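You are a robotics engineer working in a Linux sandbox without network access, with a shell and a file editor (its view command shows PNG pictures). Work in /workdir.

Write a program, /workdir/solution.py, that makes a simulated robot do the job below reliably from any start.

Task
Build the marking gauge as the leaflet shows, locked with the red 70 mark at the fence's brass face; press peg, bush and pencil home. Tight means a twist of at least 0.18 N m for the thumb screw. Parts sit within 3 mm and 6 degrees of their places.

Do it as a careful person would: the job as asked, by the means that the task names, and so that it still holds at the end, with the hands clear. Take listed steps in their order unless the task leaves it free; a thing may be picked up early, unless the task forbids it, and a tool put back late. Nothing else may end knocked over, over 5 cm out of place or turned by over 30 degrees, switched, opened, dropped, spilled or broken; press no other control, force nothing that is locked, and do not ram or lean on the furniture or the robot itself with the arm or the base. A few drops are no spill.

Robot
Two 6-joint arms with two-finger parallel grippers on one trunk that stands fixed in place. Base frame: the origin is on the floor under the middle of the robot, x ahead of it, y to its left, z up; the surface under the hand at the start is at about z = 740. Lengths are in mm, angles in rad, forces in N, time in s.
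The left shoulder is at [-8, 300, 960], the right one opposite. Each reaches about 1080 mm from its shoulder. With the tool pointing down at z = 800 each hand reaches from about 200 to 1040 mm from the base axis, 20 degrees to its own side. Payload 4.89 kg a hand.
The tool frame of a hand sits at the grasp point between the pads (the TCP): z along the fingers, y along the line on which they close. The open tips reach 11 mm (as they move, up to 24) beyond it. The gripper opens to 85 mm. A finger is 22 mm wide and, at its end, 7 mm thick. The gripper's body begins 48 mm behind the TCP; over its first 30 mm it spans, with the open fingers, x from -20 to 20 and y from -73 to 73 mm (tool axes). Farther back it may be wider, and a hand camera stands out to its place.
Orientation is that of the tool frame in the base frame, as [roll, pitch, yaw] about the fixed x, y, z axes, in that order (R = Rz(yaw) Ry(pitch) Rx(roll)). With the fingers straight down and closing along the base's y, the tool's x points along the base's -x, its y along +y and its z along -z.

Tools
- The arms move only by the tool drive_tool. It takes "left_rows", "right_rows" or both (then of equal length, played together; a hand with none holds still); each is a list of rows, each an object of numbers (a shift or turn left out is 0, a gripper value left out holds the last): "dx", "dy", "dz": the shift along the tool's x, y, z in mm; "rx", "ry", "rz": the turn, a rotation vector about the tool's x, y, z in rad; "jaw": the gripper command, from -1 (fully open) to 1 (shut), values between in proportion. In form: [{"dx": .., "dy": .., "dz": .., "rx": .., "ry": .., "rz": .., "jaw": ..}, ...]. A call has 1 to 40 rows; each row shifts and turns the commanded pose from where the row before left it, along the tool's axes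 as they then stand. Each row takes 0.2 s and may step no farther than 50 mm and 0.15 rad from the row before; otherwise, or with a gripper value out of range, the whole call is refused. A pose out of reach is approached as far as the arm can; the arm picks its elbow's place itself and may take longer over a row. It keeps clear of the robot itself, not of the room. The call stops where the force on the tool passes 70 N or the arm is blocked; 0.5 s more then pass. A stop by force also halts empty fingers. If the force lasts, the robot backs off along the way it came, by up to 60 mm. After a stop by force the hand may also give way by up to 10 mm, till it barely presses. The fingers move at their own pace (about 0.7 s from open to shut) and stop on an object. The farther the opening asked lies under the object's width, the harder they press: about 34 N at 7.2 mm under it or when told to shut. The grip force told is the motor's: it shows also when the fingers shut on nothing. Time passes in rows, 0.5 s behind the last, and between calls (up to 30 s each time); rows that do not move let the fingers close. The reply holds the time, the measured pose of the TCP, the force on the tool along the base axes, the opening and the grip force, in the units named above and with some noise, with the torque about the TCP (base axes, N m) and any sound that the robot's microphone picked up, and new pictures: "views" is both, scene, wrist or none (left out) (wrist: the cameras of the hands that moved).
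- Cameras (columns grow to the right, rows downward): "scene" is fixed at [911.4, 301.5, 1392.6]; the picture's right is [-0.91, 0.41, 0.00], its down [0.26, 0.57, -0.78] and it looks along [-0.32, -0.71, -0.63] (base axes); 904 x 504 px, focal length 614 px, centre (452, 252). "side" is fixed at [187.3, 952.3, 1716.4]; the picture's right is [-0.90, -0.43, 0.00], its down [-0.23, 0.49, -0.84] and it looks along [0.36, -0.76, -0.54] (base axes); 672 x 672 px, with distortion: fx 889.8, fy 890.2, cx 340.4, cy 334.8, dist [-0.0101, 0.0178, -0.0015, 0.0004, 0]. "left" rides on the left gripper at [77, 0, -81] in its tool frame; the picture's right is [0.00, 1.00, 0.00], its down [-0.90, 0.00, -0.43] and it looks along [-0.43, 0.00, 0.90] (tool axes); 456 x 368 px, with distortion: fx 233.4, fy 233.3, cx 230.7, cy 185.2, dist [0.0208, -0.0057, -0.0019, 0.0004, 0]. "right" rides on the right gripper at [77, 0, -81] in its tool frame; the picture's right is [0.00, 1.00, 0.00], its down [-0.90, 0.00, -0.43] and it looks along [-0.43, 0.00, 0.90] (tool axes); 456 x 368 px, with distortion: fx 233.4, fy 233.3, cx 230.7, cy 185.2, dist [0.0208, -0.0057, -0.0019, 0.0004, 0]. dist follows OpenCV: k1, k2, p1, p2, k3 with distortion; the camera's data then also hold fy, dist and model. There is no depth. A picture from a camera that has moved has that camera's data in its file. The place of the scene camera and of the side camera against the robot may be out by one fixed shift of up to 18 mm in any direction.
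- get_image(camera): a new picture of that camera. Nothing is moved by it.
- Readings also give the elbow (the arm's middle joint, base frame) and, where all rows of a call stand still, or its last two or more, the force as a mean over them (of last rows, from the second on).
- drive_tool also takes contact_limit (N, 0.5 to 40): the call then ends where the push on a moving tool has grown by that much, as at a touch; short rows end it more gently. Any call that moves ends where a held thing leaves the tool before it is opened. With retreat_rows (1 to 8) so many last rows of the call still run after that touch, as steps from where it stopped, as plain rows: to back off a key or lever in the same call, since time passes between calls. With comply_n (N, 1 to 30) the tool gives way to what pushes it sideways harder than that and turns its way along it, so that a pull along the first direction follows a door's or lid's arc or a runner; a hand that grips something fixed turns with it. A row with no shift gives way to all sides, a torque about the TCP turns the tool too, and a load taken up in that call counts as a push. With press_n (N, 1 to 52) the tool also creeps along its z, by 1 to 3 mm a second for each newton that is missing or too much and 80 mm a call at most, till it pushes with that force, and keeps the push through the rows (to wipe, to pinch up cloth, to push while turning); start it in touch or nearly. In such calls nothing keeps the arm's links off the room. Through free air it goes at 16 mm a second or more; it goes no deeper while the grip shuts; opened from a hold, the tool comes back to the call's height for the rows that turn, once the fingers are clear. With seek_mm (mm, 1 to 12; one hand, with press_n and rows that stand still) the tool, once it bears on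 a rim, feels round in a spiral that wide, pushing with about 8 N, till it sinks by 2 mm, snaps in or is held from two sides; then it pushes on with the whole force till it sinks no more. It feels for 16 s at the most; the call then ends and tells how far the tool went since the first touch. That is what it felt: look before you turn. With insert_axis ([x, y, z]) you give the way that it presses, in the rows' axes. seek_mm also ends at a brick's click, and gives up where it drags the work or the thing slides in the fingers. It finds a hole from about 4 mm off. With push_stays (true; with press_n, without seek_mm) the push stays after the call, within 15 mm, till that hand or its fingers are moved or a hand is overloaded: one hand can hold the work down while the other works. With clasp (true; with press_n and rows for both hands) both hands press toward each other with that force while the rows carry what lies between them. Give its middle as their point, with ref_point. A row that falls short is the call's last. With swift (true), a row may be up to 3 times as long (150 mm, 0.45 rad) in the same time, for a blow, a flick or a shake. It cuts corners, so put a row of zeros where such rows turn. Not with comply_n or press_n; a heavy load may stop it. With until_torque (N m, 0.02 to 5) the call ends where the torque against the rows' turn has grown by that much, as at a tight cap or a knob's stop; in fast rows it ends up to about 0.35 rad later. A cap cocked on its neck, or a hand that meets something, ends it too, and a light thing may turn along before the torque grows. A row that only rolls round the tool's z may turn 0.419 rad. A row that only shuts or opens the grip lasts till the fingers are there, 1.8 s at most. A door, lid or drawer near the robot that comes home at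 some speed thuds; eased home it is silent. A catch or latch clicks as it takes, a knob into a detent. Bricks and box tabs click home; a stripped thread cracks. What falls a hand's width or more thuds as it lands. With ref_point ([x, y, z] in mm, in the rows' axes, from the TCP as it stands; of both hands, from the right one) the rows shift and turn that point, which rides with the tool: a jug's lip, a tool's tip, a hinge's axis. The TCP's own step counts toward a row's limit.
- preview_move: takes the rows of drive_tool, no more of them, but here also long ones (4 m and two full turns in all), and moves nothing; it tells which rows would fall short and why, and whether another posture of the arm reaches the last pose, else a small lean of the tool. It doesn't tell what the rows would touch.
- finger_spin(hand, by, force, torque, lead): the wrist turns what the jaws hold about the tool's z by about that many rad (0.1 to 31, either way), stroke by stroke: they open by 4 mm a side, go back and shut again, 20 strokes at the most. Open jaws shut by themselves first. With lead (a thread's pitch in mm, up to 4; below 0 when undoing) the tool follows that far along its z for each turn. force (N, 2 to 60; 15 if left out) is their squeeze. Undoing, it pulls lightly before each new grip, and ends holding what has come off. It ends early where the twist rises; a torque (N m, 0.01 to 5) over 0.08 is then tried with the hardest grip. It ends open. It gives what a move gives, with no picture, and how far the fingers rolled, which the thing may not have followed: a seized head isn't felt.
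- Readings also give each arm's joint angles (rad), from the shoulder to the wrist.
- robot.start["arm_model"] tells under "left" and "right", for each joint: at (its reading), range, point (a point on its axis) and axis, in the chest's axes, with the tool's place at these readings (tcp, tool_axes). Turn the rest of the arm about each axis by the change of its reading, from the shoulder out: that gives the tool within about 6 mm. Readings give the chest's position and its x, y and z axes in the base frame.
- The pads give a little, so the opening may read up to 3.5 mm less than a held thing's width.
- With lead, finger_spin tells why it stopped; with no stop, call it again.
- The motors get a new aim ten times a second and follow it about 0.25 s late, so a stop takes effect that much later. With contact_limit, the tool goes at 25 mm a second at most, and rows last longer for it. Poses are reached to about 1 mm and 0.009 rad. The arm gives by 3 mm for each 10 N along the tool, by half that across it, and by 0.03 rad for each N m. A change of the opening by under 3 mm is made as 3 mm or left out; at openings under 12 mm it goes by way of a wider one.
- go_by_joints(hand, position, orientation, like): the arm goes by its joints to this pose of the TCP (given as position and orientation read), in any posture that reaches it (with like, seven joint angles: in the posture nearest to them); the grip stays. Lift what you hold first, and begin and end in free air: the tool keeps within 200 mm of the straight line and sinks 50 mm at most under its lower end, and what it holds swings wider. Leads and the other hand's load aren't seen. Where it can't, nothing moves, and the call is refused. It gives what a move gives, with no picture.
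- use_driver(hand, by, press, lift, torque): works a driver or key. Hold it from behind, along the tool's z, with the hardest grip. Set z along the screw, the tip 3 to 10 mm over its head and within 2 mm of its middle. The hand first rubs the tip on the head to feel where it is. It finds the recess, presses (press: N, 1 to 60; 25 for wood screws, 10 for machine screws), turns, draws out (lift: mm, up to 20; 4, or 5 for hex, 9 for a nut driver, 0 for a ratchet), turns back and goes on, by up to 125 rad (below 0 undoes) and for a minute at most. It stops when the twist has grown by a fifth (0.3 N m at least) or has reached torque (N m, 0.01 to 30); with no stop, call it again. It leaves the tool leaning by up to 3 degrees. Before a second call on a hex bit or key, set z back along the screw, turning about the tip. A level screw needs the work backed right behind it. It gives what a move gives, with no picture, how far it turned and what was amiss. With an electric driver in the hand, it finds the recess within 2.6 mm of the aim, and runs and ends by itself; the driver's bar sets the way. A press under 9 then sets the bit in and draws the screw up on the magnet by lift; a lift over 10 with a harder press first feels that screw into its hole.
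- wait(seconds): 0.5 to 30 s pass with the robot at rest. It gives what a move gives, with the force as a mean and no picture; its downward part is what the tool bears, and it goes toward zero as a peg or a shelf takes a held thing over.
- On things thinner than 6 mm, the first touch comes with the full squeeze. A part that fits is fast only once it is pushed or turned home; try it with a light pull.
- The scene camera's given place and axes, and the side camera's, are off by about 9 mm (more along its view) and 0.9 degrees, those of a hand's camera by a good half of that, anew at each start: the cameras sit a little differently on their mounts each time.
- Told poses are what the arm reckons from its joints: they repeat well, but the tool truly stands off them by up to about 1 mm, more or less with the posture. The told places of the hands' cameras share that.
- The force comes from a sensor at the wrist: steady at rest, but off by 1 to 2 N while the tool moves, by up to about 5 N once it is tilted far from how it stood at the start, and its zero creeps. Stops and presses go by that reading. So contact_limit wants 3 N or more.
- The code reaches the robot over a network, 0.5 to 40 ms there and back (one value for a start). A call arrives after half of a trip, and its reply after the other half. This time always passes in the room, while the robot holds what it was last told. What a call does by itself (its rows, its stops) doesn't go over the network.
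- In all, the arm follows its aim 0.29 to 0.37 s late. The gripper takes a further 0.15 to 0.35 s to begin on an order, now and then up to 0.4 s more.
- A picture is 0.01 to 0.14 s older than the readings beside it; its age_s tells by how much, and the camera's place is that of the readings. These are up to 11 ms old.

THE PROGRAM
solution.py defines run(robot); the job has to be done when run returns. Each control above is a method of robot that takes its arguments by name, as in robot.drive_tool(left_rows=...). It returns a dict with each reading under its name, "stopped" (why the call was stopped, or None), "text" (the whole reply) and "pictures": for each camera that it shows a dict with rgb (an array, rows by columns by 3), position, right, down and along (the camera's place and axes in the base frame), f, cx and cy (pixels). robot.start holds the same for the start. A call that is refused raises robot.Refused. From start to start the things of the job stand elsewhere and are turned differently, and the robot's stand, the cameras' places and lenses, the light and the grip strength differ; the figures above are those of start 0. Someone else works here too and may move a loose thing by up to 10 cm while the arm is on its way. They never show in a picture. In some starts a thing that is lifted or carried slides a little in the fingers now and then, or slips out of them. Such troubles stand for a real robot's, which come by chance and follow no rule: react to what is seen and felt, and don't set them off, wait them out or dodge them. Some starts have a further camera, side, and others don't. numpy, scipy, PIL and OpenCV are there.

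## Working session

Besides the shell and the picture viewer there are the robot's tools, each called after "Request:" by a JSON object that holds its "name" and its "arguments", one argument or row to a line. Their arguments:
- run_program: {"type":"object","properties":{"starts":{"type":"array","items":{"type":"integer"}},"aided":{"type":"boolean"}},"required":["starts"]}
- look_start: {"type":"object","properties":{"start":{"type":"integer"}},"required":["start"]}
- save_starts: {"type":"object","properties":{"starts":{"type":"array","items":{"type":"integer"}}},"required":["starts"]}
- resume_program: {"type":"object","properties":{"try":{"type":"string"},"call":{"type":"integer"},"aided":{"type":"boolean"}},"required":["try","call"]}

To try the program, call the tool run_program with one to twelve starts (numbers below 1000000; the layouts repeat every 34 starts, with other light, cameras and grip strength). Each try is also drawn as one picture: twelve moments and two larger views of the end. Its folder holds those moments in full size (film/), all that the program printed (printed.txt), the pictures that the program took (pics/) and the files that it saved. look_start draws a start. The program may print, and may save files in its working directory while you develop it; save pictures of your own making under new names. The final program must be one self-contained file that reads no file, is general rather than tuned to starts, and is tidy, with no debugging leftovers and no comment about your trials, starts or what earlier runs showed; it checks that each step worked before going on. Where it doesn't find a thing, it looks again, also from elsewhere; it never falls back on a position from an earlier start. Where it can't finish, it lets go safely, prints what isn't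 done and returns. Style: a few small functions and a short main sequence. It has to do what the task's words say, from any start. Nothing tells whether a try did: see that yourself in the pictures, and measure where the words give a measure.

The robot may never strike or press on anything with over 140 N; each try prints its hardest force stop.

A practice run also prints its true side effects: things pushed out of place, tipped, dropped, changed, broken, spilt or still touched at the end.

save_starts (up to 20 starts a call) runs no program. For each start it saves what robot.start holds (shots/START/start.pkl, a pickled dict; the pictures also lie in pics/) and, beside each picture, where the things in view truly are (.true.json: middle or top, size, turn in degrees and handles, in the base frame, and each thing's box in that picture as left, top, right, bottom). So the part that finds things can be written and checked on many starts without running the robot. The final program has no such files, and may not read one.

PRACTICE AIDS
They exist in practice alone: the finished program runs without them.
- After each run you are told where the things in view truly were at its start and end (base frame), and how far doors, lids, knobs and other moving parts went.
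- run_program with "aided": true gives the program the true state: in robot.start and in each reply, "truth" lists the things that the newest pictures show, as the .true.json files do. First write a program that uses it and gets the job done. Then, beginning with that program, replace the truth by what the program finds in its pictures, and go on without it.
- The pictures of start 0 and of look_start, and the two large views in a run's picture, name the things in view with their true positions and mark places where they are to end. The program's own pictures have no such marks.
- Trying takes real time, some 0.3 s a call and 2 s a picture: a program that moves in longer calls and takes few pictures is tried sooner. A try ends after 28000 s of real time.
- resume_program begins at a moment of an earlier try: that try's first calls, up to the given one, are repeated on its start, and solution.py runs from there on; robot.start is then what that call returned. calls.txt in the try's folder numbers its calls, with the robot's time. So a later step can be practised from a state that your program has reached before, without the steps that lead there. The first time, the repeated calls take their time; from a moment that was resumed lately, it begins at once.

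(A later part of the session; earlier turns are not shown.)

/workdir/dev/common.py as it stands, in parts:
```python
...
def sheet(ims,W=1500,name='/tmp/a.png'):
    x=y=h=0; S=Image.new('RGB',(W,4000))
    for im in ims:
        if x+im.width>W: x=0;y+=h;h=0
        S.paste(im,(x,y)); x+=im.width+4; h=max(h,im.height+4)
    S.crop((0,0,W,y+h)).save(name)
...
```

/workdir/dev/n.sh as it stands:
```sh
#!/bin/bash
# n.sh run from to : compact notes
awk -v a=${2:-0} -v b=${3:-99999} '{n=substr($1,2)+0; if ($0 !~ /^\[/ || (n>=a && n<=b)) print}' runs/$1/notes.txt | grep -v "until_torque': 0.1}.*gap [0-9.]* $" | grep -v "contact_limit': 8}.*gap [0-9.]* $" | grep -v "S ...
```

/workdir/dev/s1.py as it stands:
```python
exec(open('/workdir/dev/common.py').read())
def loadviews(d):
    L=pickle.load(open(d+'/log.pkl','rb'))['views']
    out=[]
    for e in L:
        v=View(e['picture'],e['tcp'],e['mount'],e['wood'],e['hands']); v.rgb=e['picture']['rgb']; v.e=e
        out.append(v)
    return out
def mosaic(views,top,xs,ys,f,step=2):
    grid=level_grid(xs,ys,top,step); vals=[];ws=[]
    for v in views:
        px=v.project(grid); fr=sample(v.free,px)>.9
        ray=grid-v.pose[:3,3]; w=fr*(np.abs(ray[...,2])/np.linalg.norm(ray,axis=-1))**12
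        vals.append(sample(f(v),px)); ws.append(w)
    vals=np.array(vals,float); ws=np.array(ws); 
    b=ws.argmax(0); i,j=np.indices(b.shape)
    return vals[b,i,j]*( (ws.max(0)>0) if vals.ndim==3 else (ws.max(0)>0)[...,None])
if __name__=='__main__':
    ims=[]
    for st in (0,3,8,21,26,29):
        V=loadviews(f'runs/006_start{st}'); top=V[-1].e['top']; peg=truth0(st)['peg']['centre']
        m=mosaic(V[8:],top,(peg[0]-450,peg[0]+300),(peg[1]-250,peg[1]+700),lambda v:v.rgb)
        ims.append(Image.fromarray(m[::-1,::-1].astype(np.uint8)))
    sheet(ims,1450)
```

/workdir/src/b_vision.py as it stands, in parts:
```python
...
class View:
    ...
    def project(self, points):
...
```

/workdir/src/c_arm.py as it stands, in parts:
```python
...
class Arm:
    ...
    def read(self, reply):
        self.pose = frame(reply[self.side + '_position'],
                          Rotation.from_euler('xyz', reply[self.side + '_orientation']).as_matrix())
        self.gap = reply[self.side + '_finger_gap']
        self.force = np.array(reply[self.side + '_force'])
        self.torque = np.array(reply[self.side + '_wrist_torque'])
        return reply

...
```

```bash
cd /workdir && grep "found bush\|right bush\|TRUE bush\|take bush" runs/034_start49/notes.txt | head -9 | cut -c1-130; W=130 dev/n.sh 034_start53 40 165 | grep "beam" | grep -v gripped | head -32; W=130 dev/n.sh 034_start58 60 150 | grep -A3 DROP | head; grep "TRUE fence" runs/034_start58/notes.txt | tail -1
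```

```text
[57 t81] found bush [ 807.3 -291.7  750.1] yaw 31.9 tilt 80.4 [0.71, 0.39, 0.14, 0.0]
[57 t81]    TRUE bush [807.0, -291.0, 749.0] 114.0 82 {'foot_top_z': [733.0, 766.0]}
[397 t582] take bush hold [-12.4  -0.   25.9] width 21 along [ 3.2  2.  -9.2]
[400 t588] spot right bush [ 807.2 -293.   750.1] yaw 33.4 tilt 80.4 0.42 moved [-0.1 -1.3 -0. ]
[400 t588]    TRUE bush [807.0, -291.0, 749.0] 114.0 82 {'foot_top_z': [733.0, 766.0]}
[408 t597] found bush [ 807.4 -291.7  750.1] yaw 32.9 tilt 80.4 [0.73, 0.0, 0.0, 0.0]
[408 t597]    TRUE bush [807.0, -291.0, 749.0] 114.0 82 {'foot_top_z': [733.0, 766.0]}
[410 t600] take bush hold [-12.4   0.   25.9] width 21 along [ 3.2  2.1 -9.2]
[413 t606] spot right bush [ 807.  -292.8  750.1] yaw 32.6 tilt 80.4 0.42 moved [-0.4 -1.1 -0. ]
[57] found beam [682.8 -85.3 749.3] yaw 161.6 tilt 0 [0.97]
[57] TRUE beam [683, -85, 749] 162 0
[57] STEP beam through the fence
[57] take beam hold [ 0. 0. 17.9] width 22 along [ -0. -0. -10.]
[60] spot right beam [683. -85.1 749.3] yaw 161.7 tilt 0 0.94 moved [ 0.1 0.2 -0. ]
[60] TRUE beam [683, -85, 749] 162 0
[72] DROP beam [531.2, -87.7, 866]
[72] TROUBLE the beam has slipped out of the fingers
[83] found beam [ 724.6 -518.8 749.3] yaw 62.8 tilt 0 [0.57]
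[83] TRUE beam [591, -83, 749] 137 0
[101] found beam [590.9 -82.9 749.3] yaw -43.2 tilt 0 [0.72]
[101] TRUE beam [591, -83, 749] 137 0
[101] take beam hold [-0. 0. 17.9] width 22 along [ -0. -0. -10.]
[104] spot right beam [591.3 -82.8 749.3] yaw -43.1 tilt 0 0.48 moved [ 0.3 0.1 -0. ]
[104] TRUE beam [591, -83, 749] 137 0
[104] TROUBLE the beam is not where it was
[113] found beam [ 679.4 -469.5 749.3] yaw 20.5 tilt 0 [0.67]
[113] TRUE beam [591, -83, 749] 137 0
[131] found beam [590.7 -82.4 749.3] yaw -43.1 tilt 0 [0.62]
[131] TRUE beam [591, -83, 749] 137 0
[131] take beam hold [-0. 0. 17.9] width 22 along [ 0. 0. -10.]
[134] spot right beam [591.2 -82.7 749.3] yaw -43.2 tilt 0 0.49 moved [ 0.5 -0.3 -0. ]
[134] TRUE beam [591, -83, 749] 137 0
[134] TROUBLE the beam is not where it was
[143] found beam [590.6 -82.4 749.3] yaw -43.1 tilt 0 [0.63]
[143] TRUE beam [591, -83, 749] 137 0
[161] found beam [590.6 -82.4 749.3] yaw -43.1 tilt 0 [0.63]
[161] TRUE beam [591, -83, 749] 137 0
[161] take beam hold [ 5.2 0. 19.2] width 22 along [-1.9 1.8 -9.7]
[164] spot right beam [590.8 -82.5 749.3] yaw -43.2 tilt 0 0.68 moved [ 0.2 -0.1 -0. ]
[164] TRUE beam [591, -83, 749] 137 0
[84] DROP fence [404.2, -231, 881.4]
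[84] TROUBLE the fence has slipped out of the fingers
[95] found fence [ 409.2 -213.9 768.4] yaw 48 tilt 0 [0.25]
[95] TRUE fence [412, -214, 765] 84 66
[716 t782]    TRUE fence [412.0, -214.0, 765.0] 84.0 66 {'foot_top_z': [740.0, 790.0]}
```

```bash
cd /workdir && export OMP_NUM_THREADS=1 && cat > /tmp/t7.py <<'E'
__name__='x'
exec(open('/workdir/dev/s1.py').read())
ims=[]
def crop(run,n,pt,size,sc):
    V=loadviews('runs/'+run); v=min(V,key=lambda v:abs(v.e['n']-n)); u,w=v.project(np.array(pt,float))
    im=Image.fromarray(v.rgb).crop((int(u-size/2),int(w-size/2),int(u+size/2),int(w+size/2))).resize((size*sc,size*sc),Image.BICUBIC); ims.append(im); return V,v
V,v=crop('034_start49',400,(807,-291,750),66,5)
for k in ('steel','dark'):
    u,w=v.project(np.array((807,-291,750.))); ims.append(Image.fromarray((np.clip(v.colours[k],0,1)*255).astype(np.uint8)).crop((int(u-33),int(w-33),int(u+33),int(w+33))).resize((330,330)).convert('RGB'))
crop('034_start49',408,(807,-291,750),66,5)
crop('034_start53',60,(683,-85,749),330,1); crop('034_start53',104,(591,-83,749),330,1); crop('034_start53',164,(591,-83,749),330,1); crop('034_start58',93,(412,-214,765),165,2)
sheet(ims,1350)
E
python3 /tmp/t7.py
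```

```text
bash:  6625 Killed                     python3 /tmp/t7.py
```

View /tmp/a.png

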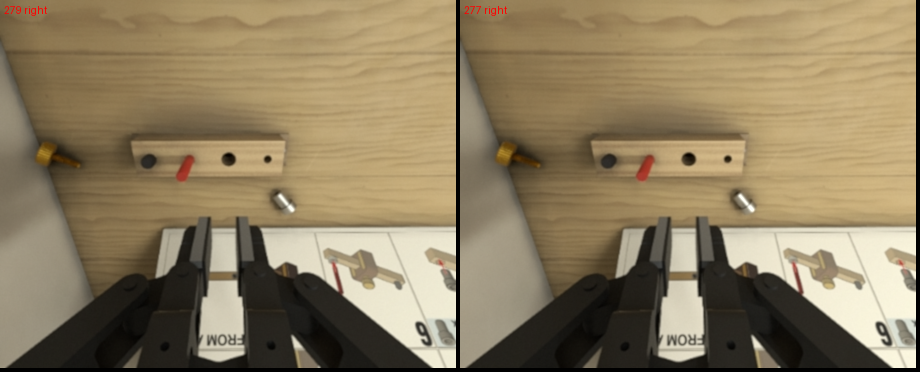

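```bash
cd /workdir && ls && ls runs | tail -20 && wc -l src/*.py && cat src/a_geometry.py
```

```text
dev
old
pics
runs
shots
solution.py
src
start0
summ.py
032_start41
032_start43
032_start44
032_start46
032_start54
032_start56
032_start61
032_start66
033_start35
033_start47
033_start48
033_start49
033_start51
033_start52
034_start35
034_start48
034_start49
034_start52
034_start53
034_start58
  162 src/a_geometry.py
  309 src/b_vision.py
  179 src/c_arm.py
  158 src/d_bench.py
  237 src/e_handling.py
  291 src/f_job.py
 1336 total
"""Builds the marking gauge: fence, beam, thumb screw, stop peg, bush and pencil.

Lengths are in mm. Poses are 4 x 4 matrices in the robot's base frame. Everything is found with
the hand cameras, which are first calibrated on the grain of the bench.
"""
import functools
import itertools

import cv2
import numpy as np
from scipy.optimize import least_squares
from scipy.spatial import cKDTree
from scipy.spatial.distance import cdist
from scipy.spatial.transform import Rotation

X, Y, Z = np.eye(3)
DEG = np.pi / 180


class Trouble(Exception):
    """A step did not work; the state has to be looked at anew."""


# ---------------------------------------------------------------- geometry

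def frame(place=(0, 0, 0), turn=(0, 0, 0)):
    """A pose from a place and a rotation vector or matrix."""
    pose, turn = np.eye(4), np.asarray(turn, float)
    pose[:3, :3] = turn if turn.ndim == 2 else cv2.Rodrigues(turn)[0]
    pose[:3, 3] = place
    return pose


def inv(pose):
    return np.linalg.inv(pose)


def carry(pose, points):
    return np.asarray(points, float) @ pose[:3, :3].T + pose[:3, 3]


def unit(vector):
    return vector / max(np.linalg.norm(vector), 1e-9)


def rotvec(matrix):
    return Rotation.from_matrix(matrix[:3, :3]).as_rotvec()


def angle(a, b):
    return float(np.arccos(np.clip(unit(a) @ unit(b), -1, 1)))


def heading(vector):
    return float(np.arctan2(vector[1], vector[0]))


def shifted(pose, by):
    return frame(by) @ pose


def turned(pose, turn, about):
    """The pose turned by a rotation vector about a point."""
    return frame(about, turn) @ frame(-np.asarray(about, float)) @ pose


def swing(a, b):
    """The shortest turn that takes direction a to b."""
    return unit(np.cross(a, b)) * angle(a, b)


def down(place=(0, 0, 0), yaw=0, pitch=0):
    """A tool pose that closes level. At yaw 0 its camera is on the robot's side; with a positive
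    pitch the fingers point away from the camera's side."""
    return frame(place, Z * yaw) @ frame(turn=Y * (np.pi - pitch))


def box(xs, ys, zs):
    return np.array(list(itertools.product(xs, ys, zs)), float)


def rod(radius, zs, x=0, y=0):
    around = np.linspace(0, 2 * np.pi, 24, endpoint=False)
    return np.array([(x + radius * np.cos(a), y + radius * np.sin(a), z) for z in zs for a in around])


# ---------------------------------------------------------------- the parts

class Shape:
    """solids: convex bodies. marks: (outline, colour, side it is seen from or None).
    seed: (colour, point, area in mm2) of the patch by which it is first spotted.
    grips: (point, closing axis or None for any radial one, width)."""

    def __init__(self, solids, marks, seed, grips=()):
        self.solids, self.marks, self.seed, self.grips = solids, marks, seed, grips
        self.points = np.vstack(solids)
        self.round = len(solids[0]) > 8
        self.bounds = [(solid.min(0), solid.max(0)) for solid in solids]
        steps = [[np.linspace(a, b, 2 + int((b - a) / 12)) for a, b in zip(*bound)] for bound in self.bounds]
        self.skin = np.vstack([rod(xs[-1], zs)[::3] if self.round else box(xs, ys, zs) for xs, ys, zs in steps])

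    def distance(self, pose, points):
        local, found = (points - pose[:3, 3]) @ pose[:3, :3], []
        for low, high in self.bounds:
            over = np.maximum(low - local, local - high)
            if self.round:
                over[:, :2] = np.c_[np.hypot(local[:, 0], local[:, 1]) - high[0], over[:, 2] * 0 - 99]
            found.append(np.linalg.norm(np.maximum(over, 0), axis=1) + np.minimum(over.max(1), 0))
        return np.min(found, 0)


def turned_shape(rods, colour, grips, marks=()):
    """A round part: z runs from its tip to its head, and its origin is where it seats."""
    solids = [rod(radius, zs) for radius, zs in rods]
    area = sum(2 * radius * (zs[1] - zs[0]) for radius, zs in rods)
    middle = sum(radius * (zs[1] ** 2 - zs[0] ** 2) for radius, zs in rods) / area
    marks = [(solid, colour, None) for solid in solids] + list(marks)
    return Shape(solids, marks, (colour, Z * middle, area), grips)


HOLES = {'peg': 0, 'pencil': 42, 'bush': 84, 'screw': 126}   # along the holder
HOLDER_HEIGHT = 36
BEAM_HOLE, MARK, FACE = 85, 15, 15   # along the beam from its middle; brass face from the fence's
BEAM_TOP, FENCE_TOP = 9.5, 28        # above their middles
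SEATS = {'fence': (0, 0, .8), 'screw': (0, 0, 37.5), 'peg': (-BEAM_HOLE, 0, BEAM_TOP),
         'bush': (BEAM_HOLE, 0, BEAM_TOP), 'pencil': (BEAM_HOLE, 0, 11)}   # in the beam's frame
LOOSE = {'screw': 4}                 # how high over its seat a part stands that is only set in

SHAPES = {
    'fence': Shape(
        [box((-15, 15), (-32.5, 32.5), (-28, 28))],
        [(np.vstack([box((-15, 15), (-32.5, 32.5), (-27, 19)), box((-15, 15), (-30, 30), (-28, 25)),
                     box((-15, 15), (-24, 24), (28,))]), 'walnut', None),
         (rod(7.3, (28,)), 'brass', Z), (rod(4.1, (28,)), 'dark', Z),
         (box((15,), (15, 27), (-25, 22)), 'brass', X), (box((15,), (-27, -15), (-25, 22)), 'brass', X)],
        ('walnut', (0, 0, 0), 2800),
        [((0, 0, 10), Y, 65), ((0, 0, 19), X, 30), ((0, 20, 10), X, 30), ((0, -20, 10), X, 30)]),
    'beam': Shape(
        [box((-100, 100), (-11, 11), (-BEAM_TOP, BEAM_TOP))],
        [(box((-100, 100), (-11, 11), (BEAM_TOP,)), 'pale', Z),
         (rod(7.5, (BEAM_TOP,), BEAM_HOLE), 'dark', Z), (rod(4, (BEAM_TOP,), -BEAM_HOLE), 'dark', Z)],
        ('dark', (BEAM_HOLE, 0, BEAM_TOP), 180),
        [((x, 0, 0), Y, 22) for x in (0, 30, -30, 60, -60, 85, -85)]),
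    'holder': Shape(
        [box((-20, 20), (-18, 144), (-HOLDER_HEIGHT, 0)), box((-16, 16), (-35, 161), (-HOLDER_HEIGHT, -33))],
        [(box((-20, 20), (-18, 144), (0,)), 'pale', Z),
         (rod(7, (0, 14)), 'black', None), (rod(5, (0, 52), 0, HOLES['pencil']), 'red', None),
         (rod(8, (0,), 0, HOLES['bush']), 'dark', Z), (rod(4.4, (0,), 0, HOLES['screw']), 'dark', Z)],
        ('dark', (0, HOLES['bush'], 0), 200)),
    'screw': turned_shape([(13, (0, 12)), (3.7, (-28, 0))], 'brass',
                          [((0, 0, 6), None, 26), ((0, 0, -8), Z, 40), ((0, 0, -17), None, 7.5)]),
    'bush': turned_shape([(10.3, (0, 11)), (7.5, (-18, 0))], 'steel',
                         [((0, 0, 5.5), None, 21), ((0, 0, -3.5), Z, 29), ((0, 0, -14), None, 15)],
                         [(rod(5.4, (11,)), 'dark', Z), (rod(3, (-18,)), 'dark', -Z)]),
    'peg': turned_shape([(7, (0, 14)), (4, (-16, 0))], 'black',
                        [((0, 0, 9), None, 14), ((0, 0, -1), Z, 30), ((0, 0, -10), None, 8)]),
    'pencil': Shape(
        [rod(5, (-32, 52))],
        [(rod(5, (-11, 52)), 'red', None), (np.vstack([rod(5, (-11,)), rod(1.3, (-27,))]), 'pale', None),
         (rod(1.2, (-27, -32)), 'dark', None)],
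        ('red', Z * 20, 630), [((0, 0, 42), None, 10), ((0, 0, 20), None, 10)]),
}
```

```bash
cd /workdir && cat src/b_vision.py
```

```text
# ---------------------------------------------------------------- seeing

class View:
    """A picture of a hand camera, with its colours taken relative to the bench's."""

    def __init__(self, picture, tcp, mount, wood=None, hands=()):
        axes = np.array([picture['right'], picture['down'], picture['along']]).T
        self.told = frame(tcp, Rotation.from_matrix(axes).as_matrix())
        self.pose = self.told @ mount
        self.lens = np.array([[picture['f'], 0, picture['cx'] - .5],
                              [0, picture.get('fy', picture['f']), picture['cy'] - .5], [0, 0, 1]])
        self.dist = np.array(picture.get('dist', np.zeros(5)), float)
        self.log = np.log(cv2.GaussianBlur(picture['rgb'].astype(np.float32), (0, 0), .6) + 8)
        self.wood = np.median(self.log[:240], axis=(0, 1)) if wood is None else wood
        self.colours = colour_maps(self.log - self.wood.astype(np.float32))
        self.free = np.ones(self.log.shape[:2], np.float32)
        for ball in hands:
            depth = self.depth(ball[:3])
            if depth > ball[3] + 10:
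                cv2.circle(self.free, self.project(ball[:3]).round().astype(int).tolist(),
                           int(1.1 * picture['f'] * ball[3] / depth + 1), 0, -1)

    def depth(self, points):
        return (points - self.pose[:3, 3]) @ self.pose[:3, 2]

    def project(self, points):
        local = (np.asarray(points, float) - self.pose[:3, 3]) @ self.pose[:3, :3]
        x, y = (np.clip(local[..., i] / np.maximum(local[..., 2], 1), -2, 2) for i in (0, 1))
        k1, k2, p1, p2, k3 = self.dist
        r = x * x + y * y
        grow = 1 + r * (k1 + r * (k2 + r * k3))
        bent = np.stack([x * grow + 2 * p1 * x * y + p2 * (r + 2 * x * x),
                         y * grow + 2 * p2 * x * y + p1 * (r + 2 * y * y)], -1)
        return bent * np.diag(self.lens)[:2] + self.lens[:2, 2]

    def rays(self, pixels):
        flat = cv2.undistortPoints(np.reshape(pixels, (-1, 1, 2)).astype(float), self.lens, self.dist)
        return np.c_[flat[:, 0], np.ones(len(flat))]


def colour_maps(log):
    """For each colour a map that rises by about 1 from the bench to that colour."""
    light, red, yellow = log.mean(2), log[..., 0] - log[..., 1], log[..., 1] - log[..., 2]
    grey = np.tanh(np.maximum(-(red + yellow), 0) / .16)
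    glare = np.clip(-red / .1, 0, 1) * np.clip(light / .15 - 1, 0, 1) * np.clip(1.5 + yellow / .15, 0, 1)
    return {'walnut': np.clip(red / .12, 0, 1) * .8 + np.clip((-light - .5) / .8, 0, 1),
            'brass': np.maximum(np.clip(yellow / .6, 0, 1), glare),
            'red': np.clip((red - np.maximum(yellow, 0) / 2) / .55, 0, 1), 'steel': grey,
            'black': np.maximum(-light - .2, 0) / .6 + grey * .3,
            'dark': -light / .6, 'pale': light / .3, 'foreign': np.hypot(red / .1, yellow / .13)}


def sample(image, pixels):
    pixels = np.asarray(pixels, np.float32).reshape(len(pixels), -1, 2)
    return cv2.remap(image, pixels[..., 0], pixels[..., 1], cv2.INTER_LINEAR)


def on_level(camera, rays, z):
    """Where rays of a camera meet the level plane at height z."""
    along = rays @ camera[:3, :3].T
    return camera[:3, 3] + along * ((z - camera[2, 3]) / along[:, 2:])


def level_grid(xs, ys, z, step=1):
    x, y = np.meshgrid(np.arange(*xs, step), np.arange(*ys, step), indexing='ij')
    return np.stack([x, y, np.full(x.shape, z)], -1)


def grain_matches(a, b, grid, reach, half=20):
    """Patches of the bench that two views both show: their rays in each, and weights."""
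    maps, seen = [], np.ones(grid.shape[:2], bool)
    for view in (a, b):
        pixels = view.project(grid)
        light = sample(view.colours['pale'], pixels)
        maps.append(cv2.GaussianBlur(light, (0, 0), 1) - cv2.GaussianBlur(light, (0, 0), 4))
        seen &= cv2.erode(sample(view.free, pixels), np.ones((9, 9))) > .5
    found, edge = [], half + reach
    for i, j in itertools.product(*(range(edge, n - edge, 30) for n in seen.shape)):
        patch = np.s_[i - half:i + half + 1, j - half:j + half + 1]
        if not seen[patch].all():
            continue
        likeness = cv2.matchTemplate(maps[1][i - edge:i + edge + 1, j - edge:j + edge + 1],
                                     maps[0][patch], cv2.TM_CCOEFF_NORMED)
        u, v = np.unravel_index(likeness.argmax(), likeness.shape)
        if likeness[u, v] < .7 or min(u, v) == 0 or max(u, v) == 2 * reach:
            continue
        s = likeness[u - 1:u + 2, v - 1:v + 2].astype(float)
        twist = (s[0, 2] + s[2, 0] - s[0, 0] - s[2, 2]) / 4
        sharp = np.array([[2 * s[1, 1] - s[0, 1] - s[2, 1], twist], [twist, 2 * s[1, 1] - s[1, 0] - s[1, 2]]])
        if np.linalg.eigvalsh(sharp)[0] > 1e-3:
            peak = np.linalg.solve(2 * sharp, [s[2, 1] - s[0, 1], s[1, 2] - s[1, 0]]) + (u, v) - reach
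            found.append((grid[i, j], grid[i, j] + (*peak, 0), np.linalg.cholesky(5 * sharp).T))
    if found:
        here, there, weights = map(np.array, zip(*found))
        return a, a.rays(a.project(here)), b, b.rays(b.project(there)), weights


def fit_mount(views, mount, xs, ys, top):
    """The camera's mount and the bench's height at which all views agree about the grain."""
    def misses(guess):
        mount, top = frame(guess[:3], guess[3:6]), guess[6]
        return np.concatenate([
            np.einsum('nij,nj->ni', weights, (on_level(a.told @ mount, from_a, top)
                                              - on_level(b.told @ mount, from_b, top))[:, :2]).ravel()
            for a, from_a, b, from_b, weights in pairs])

    guess = np.r_[mount[:3, 3], rotvec(mount), top]
    for reach, slack in ((18, 1), (6, .3), (3, .2)):
        grid = level_grid(xs, ys, guess[6])
        pairs = [pair for a, b in itertools.combinations(views, 2) if (pair := grain_matches(a, b, grid, reach))]
        if len(pairs) < len(views):
            raise Trouble('too little of the bench is seen to calibrate a camera')
        guess = least_squares(misses, guess, loss='cauchy', f_scale=slack, x_scale=[1] * 3 + [.005] * 3 + [1]).x
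        for view in views:
            view.pose = view.told @ frame(guess[:3], guess[3:6])
    if np.median(np.abs(misses(guess))) > .4:
        raise Trouble('the views of the bench do not agree')
    return frame(guess[:3], guess[3:6]), guess[6]


def hull(pixels):
    """The corners' numbers, and the sides' lengths and outward normals."""
    order = cv2.convexHull(pixels.astype(np.float32), returnPoints=False).ravel()
    sides = np.roll(pixels[order], -1, 0) - pixels[order]
    lengths = np.maximum(np.hypot(*sides.T), 1e-6)
    return order, lengths, sides[:, ::-1] * (1, -1) / lengths[:, None]


def within(pixels, corners, margin):
    order, _, normals = hull(corners)
    return ((pixels @ normals.T - (corners[order] * normals).sum(1)).max(1) < margin) & (len(order) > 2)


def outlines(shape, pose, view, covers=()):
    """The marks' visible edges: colour, points in the part's frame, pixels and normals."""
    marks = [(points, colour, side, view.project(carry(pose, points))) for points, colour, side in shape.marks
             if side is None or unit(carry(inv(pose), view.pose[:3, 3]) - points.mean(0)) @ side > .2]
    for points, colour, side, corners in marks:
        order, lengths, normals = hull(corners)
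        ends = np.cumsum(lengths)
        count = int(np.clip(ends[-1] / 3, 12, 90))
        along = (np.arange(count) + .5) * ends[-1] / count
        index = np.searchsorted(ends, along)
        back = ((ends[index] - along) / lengths[index])[:, None]
        spots = points[order[index]] * back + points[np.roll(order, -1)[index]] * (1 - back)
        pixels, normals = view.project(carry(pose, spots)), normals[index]
        keep = np.minimum(*(sample(view.free, pixels + normals * out)[:, 0] for out in (0, 2))) > .9
        for other in marks:
            if side is None and other[1:3] == (colour, None) and other[0] is not points:
                keep &= ~within(pixels, other[3], 1.5)
        for other, place in covers:
            sight = np.linspace(carry(pose, spots), view.pose[:3, 3], 40)[1:24]
            keep &= other.distance(place, sight.reshape(-1, 3)).reshape(23, -1).min(0) > 1
        if keep.any():
            yield colour, spots[keep], pixels[keep], normals[keep]


def likeness(shape, pose, views, covers=()):
    """From 0 to 1: how much of the part's outline the views show at this pose."""
    total, weight = 0, 1
    for view in views:
        for colour, _, pixels, normals in outlines(shape, pose, view, covers):
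            inner, outer = (sample(view.colours[colour], pixels + normals * out) for out in (-1.8, 1.8))
            total += np.clip((inner - outer) / .5, -.3, 1).mean() * len(pixels) ** .5
            weight += len(pixels) ** .5
    return total / weight


def fit(shape, pose, views, slack, axes=np.eye(4), reaches=(6, 4, 3, 2, 2), covers=()):
    """Moves the pose till its edges lie on those in the views. slack: how far it is likely to be
    off along (mm) and about (degrees) the given axes."""
    slack, axes = np.multiply(slack, [1] * 3 + [DEG] * 3), axes[:3, :3]
    moved = np.zeros(6)
    for reach in reaches:
        normal, pull = np.diag(slack ** -2.), -moved / slack ** 2
        steps = np.arange(-reach, reach + .1, .5)
        for view in views:
            for colour, spots, pixels, normals in outlines(shape, pose, view, covers):
                line = pixels[:, None] + normals[:, None] * steps[:, None]
                fall = (sample(view.colours[colour], line - normals[:, None] * .75)
                        - sample(view.colours[colour], line + normals[:, None] * .75))
                fall = np.maximum(fall, 0) * (sample(view.free, line) > .9) + 1e-6
                best = (np.minimum(fall, .6) + .1 * fall) * np.exp(-.5 * (steps / reach) ** 2)
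                near = fall ** 3 * (np.abs(steps - steps[best.argmax(1), None]) < 1.6)
                miss = (near * steps).sum(1) / near.sum(1)
                weight = np.minimum(fall.max(1) / .3, 1) ** 2 / (1 + (miss / (.35 * reach)) ** 2)
                points = carry(pose, spots)
                ways = [*axes.T, *(np.cross(axis, points - pose[:3, 3]) for axis in axes.T)]
                slope = np.array([((view.project(points + way * 1e-3) - pixels) * normals).sum(1) * 1e3
                                  for way in ways])
                normal += slope * weight @ slope.T
                pull += slope * weight @ miss
        step = np.linalg.solve(normal, pull)
        moved += step
        pose = shifted(turned(pose, axes @ step[3:], pose[:3, 3]), axes @ step[:3])
    return pose


ON_BENCH = (10, 10, .02, .02, .02, 20)
NEARBY = (4, 4, .02, .02, .02, 5)


def stances(name):
    """The ways in which a part can rest: how it is turned, before any turn about the vertical."""
    if not SHAPES[name].round:
        return [frame()]
    leans = {'screw': (90, 71.6, 180), 'bush': (80.4, 180, 0), 'peg': (90, 180), 'pencil': (90,)}[name]
    return [frame(turn=Y * lean * DEG) for lean in leans]


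def resting(name, pose, top):
    """The pose raised or lowered till the part touches the bench."""
    return shifted(pose, Z * (top - carry(pose, SHAPES[name].points)[:, 2].min()))


def patches(name, view, top):
    """Rays to patches that have the part's colour and about its size, with the way they stretch."""
    colour, _, area = SHAPES[name].seed
    strength = view.colours[colour]
    if colour in ('dark', 'black'):
        strength = cv2.morphologyEx(strength, cv2.MORPH_TOPHAT, np.ones((35, 35))) * .6
    mask = cv2.morphologyEx((strength * view.free > .55).astype(np.uint8), cv2.MORPH_OPEN, np.ones((3, 3)))
    count, labels, stats, middles = cv2.connectedComponentsWithStats(mask)
    for i in range(1, count):
        ray = view.rays(middles[i])
        depth = view.depth(on_level(view.pose, ray, top + 15)[0])
        if 0 < depth < 450 and .25 < stats[i, 4] * (depth / view.lens[0, 0]) ** 2 / area < 2.5:
            spread = on_level(view.pose, view.rays(np.argwhere(labels == i)[:, ::-1]), top + 15)
            yield ray, heading(np.linalg.eigh(np.cov(spread[:, :2].T))[1][:, 1])


def nearest(views, place, count):
    """The nearest views that have this place in plain sight."""
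    showing = [view for view in views if view.depth(place) > 0
               and sample(view.free, view.project(place + box((-8, 8), (-8, 8), [0]))).min() > .9]
    return sorted(showing, key=lambda view: np.linalg.norm(view.pose[:3, 3] - place))[:count]


def search(name, views, top, allowed=lambda place: True, covers=()):
    """The pose that explains the views best, and its likeness."""
    shape, tried = SHAPES[name], []
    turns = np.linspace(0, 2 * np.pi, {'beam': 120, 'holder': 60}.get(name, 8), endpoint=False)
    for view in views:
        for ray, stretch in patches(name, view, top):
            place, guesses = on_level(view.pose, ray, top + 15)[0], []
            if not allowed(place) or view not in nearest(views, place, 3):
                continue
            for stance, turn in itertools.product(stances(name), turns):
                pose = resting(name, frame(turn=Z * (stretch + turn)) @ stance, top)
                spot = carry(pose, shape.seed[1])
                pose = shifted(pose, on_level(view.pose, ray, spot[2])[0] - spot)
                if turn == 0 or not shape.round or abs(pose[2, 2]) < .9:
                    if len(turns) == 8:
                        pose = fit(shape, pose, [view], ON_BENCH, reaches=(6, 4))
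                    guesses.append((likeness(shape, pose, [view]), pose, view))
            tried += sorted(guesses, key=lambda guess: -guess[0])[:3]
    best = None, 0
    for _, pose, view in sorted(tried, key=lambda guess: -guess[0])[:12]:
        near = nearest(views, pose[:3, 3], 3) or [view]
        pose = fit(shape, pose, near, ON_BENCH, reaches=(7, 5, 4, 3, 2), covers=covers)
        best = max(best, (pose, likeness(shape, pose, near, covers)), key=lambda found: found[1])
    return best


def brass_lead(fence, views):
    """Above 0 if the views show the brass strips on the face where this pose has them."""
    lead = 0
    for view, side in itertools.product(views, (1, -1)):
        facing = unit(carry(inv(fence), view.pose[:3, 3]) - side * FACE * X)[0] * side
        pixels = view.project(carry(fence, box([side * FACE], (-23, -19, 19, 23), (-15, -5, 5, 15))))
        if facing > .15 and sample(view.free, pixels).min() > .9:
            lead += side * facing * (np.median(sample(view.colours['brass'], pixels)) - .25)
    return lead


def mark_error(view, beam):
    """How far the red mark has gone past the fence's brass face. If it is hidden, at least 1.5."""
    def peak(profile):
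        weights = np.maximum(profile - profile.max() / 2, 0) * (np.abs(xs - xs[profile.argmax()]) < 2)
        return xs @ weights / weights.sum()

    xs = np.arange(MARK + 25, MARK - 20, -.2)
    pixels = view.project(carry(beam, box(xs, np.arange(-9, 10), [BEAM_TOP]))).reshape(len(xs), -1, 2)
    red, green = (np.exp(sample(view.log[..., i], pixels)) for i in (0, 1))
    face = peak(-np.gradient(np.log(np.percentile(red, 85, axis=1)))) + .8   # the view goes a little into the slot
    tint = red / np.median(red[:25]) - green / np.median(green[:25])
    tint = (tint[:, 1:6].mean(1) - tint[:, 11:].mean(1)) * (xs > face - 2)
    note('      mark', round(face, 1), round(peak(tint), 1), round(float(tint.max()), 2))
    return face - peak(tint) if tint.max() > .07 else max(face - MARK - .5, 1.5)


def covered(views, grid):
    """Which points of a level grid the views show, but none as bare wood."""
    seen = np.array([sample(view.free, view.project(grid)) > .9 for view in views])
    wood = np.array([sample(view.colours['foreign'], view.project(grid)) < 1 for view in views])
    return (seen.any(0) & ~(seen & wood).any(0)).astype(np.uint8)


def border(views, grid):
    """The line at which the bare bench ends along the grid's rows: a point on it, and its direction."""
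    mask = cv2.morphologyEx(covered(views, grid), cv2.MORPH_OPEN, np.ones((3, 7)))
    points = grid[np.arange(len(grid)), mask.argmax(1)][mask.any(1)]
    lines = [(a, unit(b - a)) for a, b in itertools.combinations(points[::5], 2)]
    votes = [(np.abs(np.cross(points - point, way)[:, 2]) < 2).sum() for point, way in lines]
    if max(votes, default=0) < len(grid) / 3:
        raise Trouble('the edge of the free bench is not seen')
    return lines[np.argmax(votes)]
```

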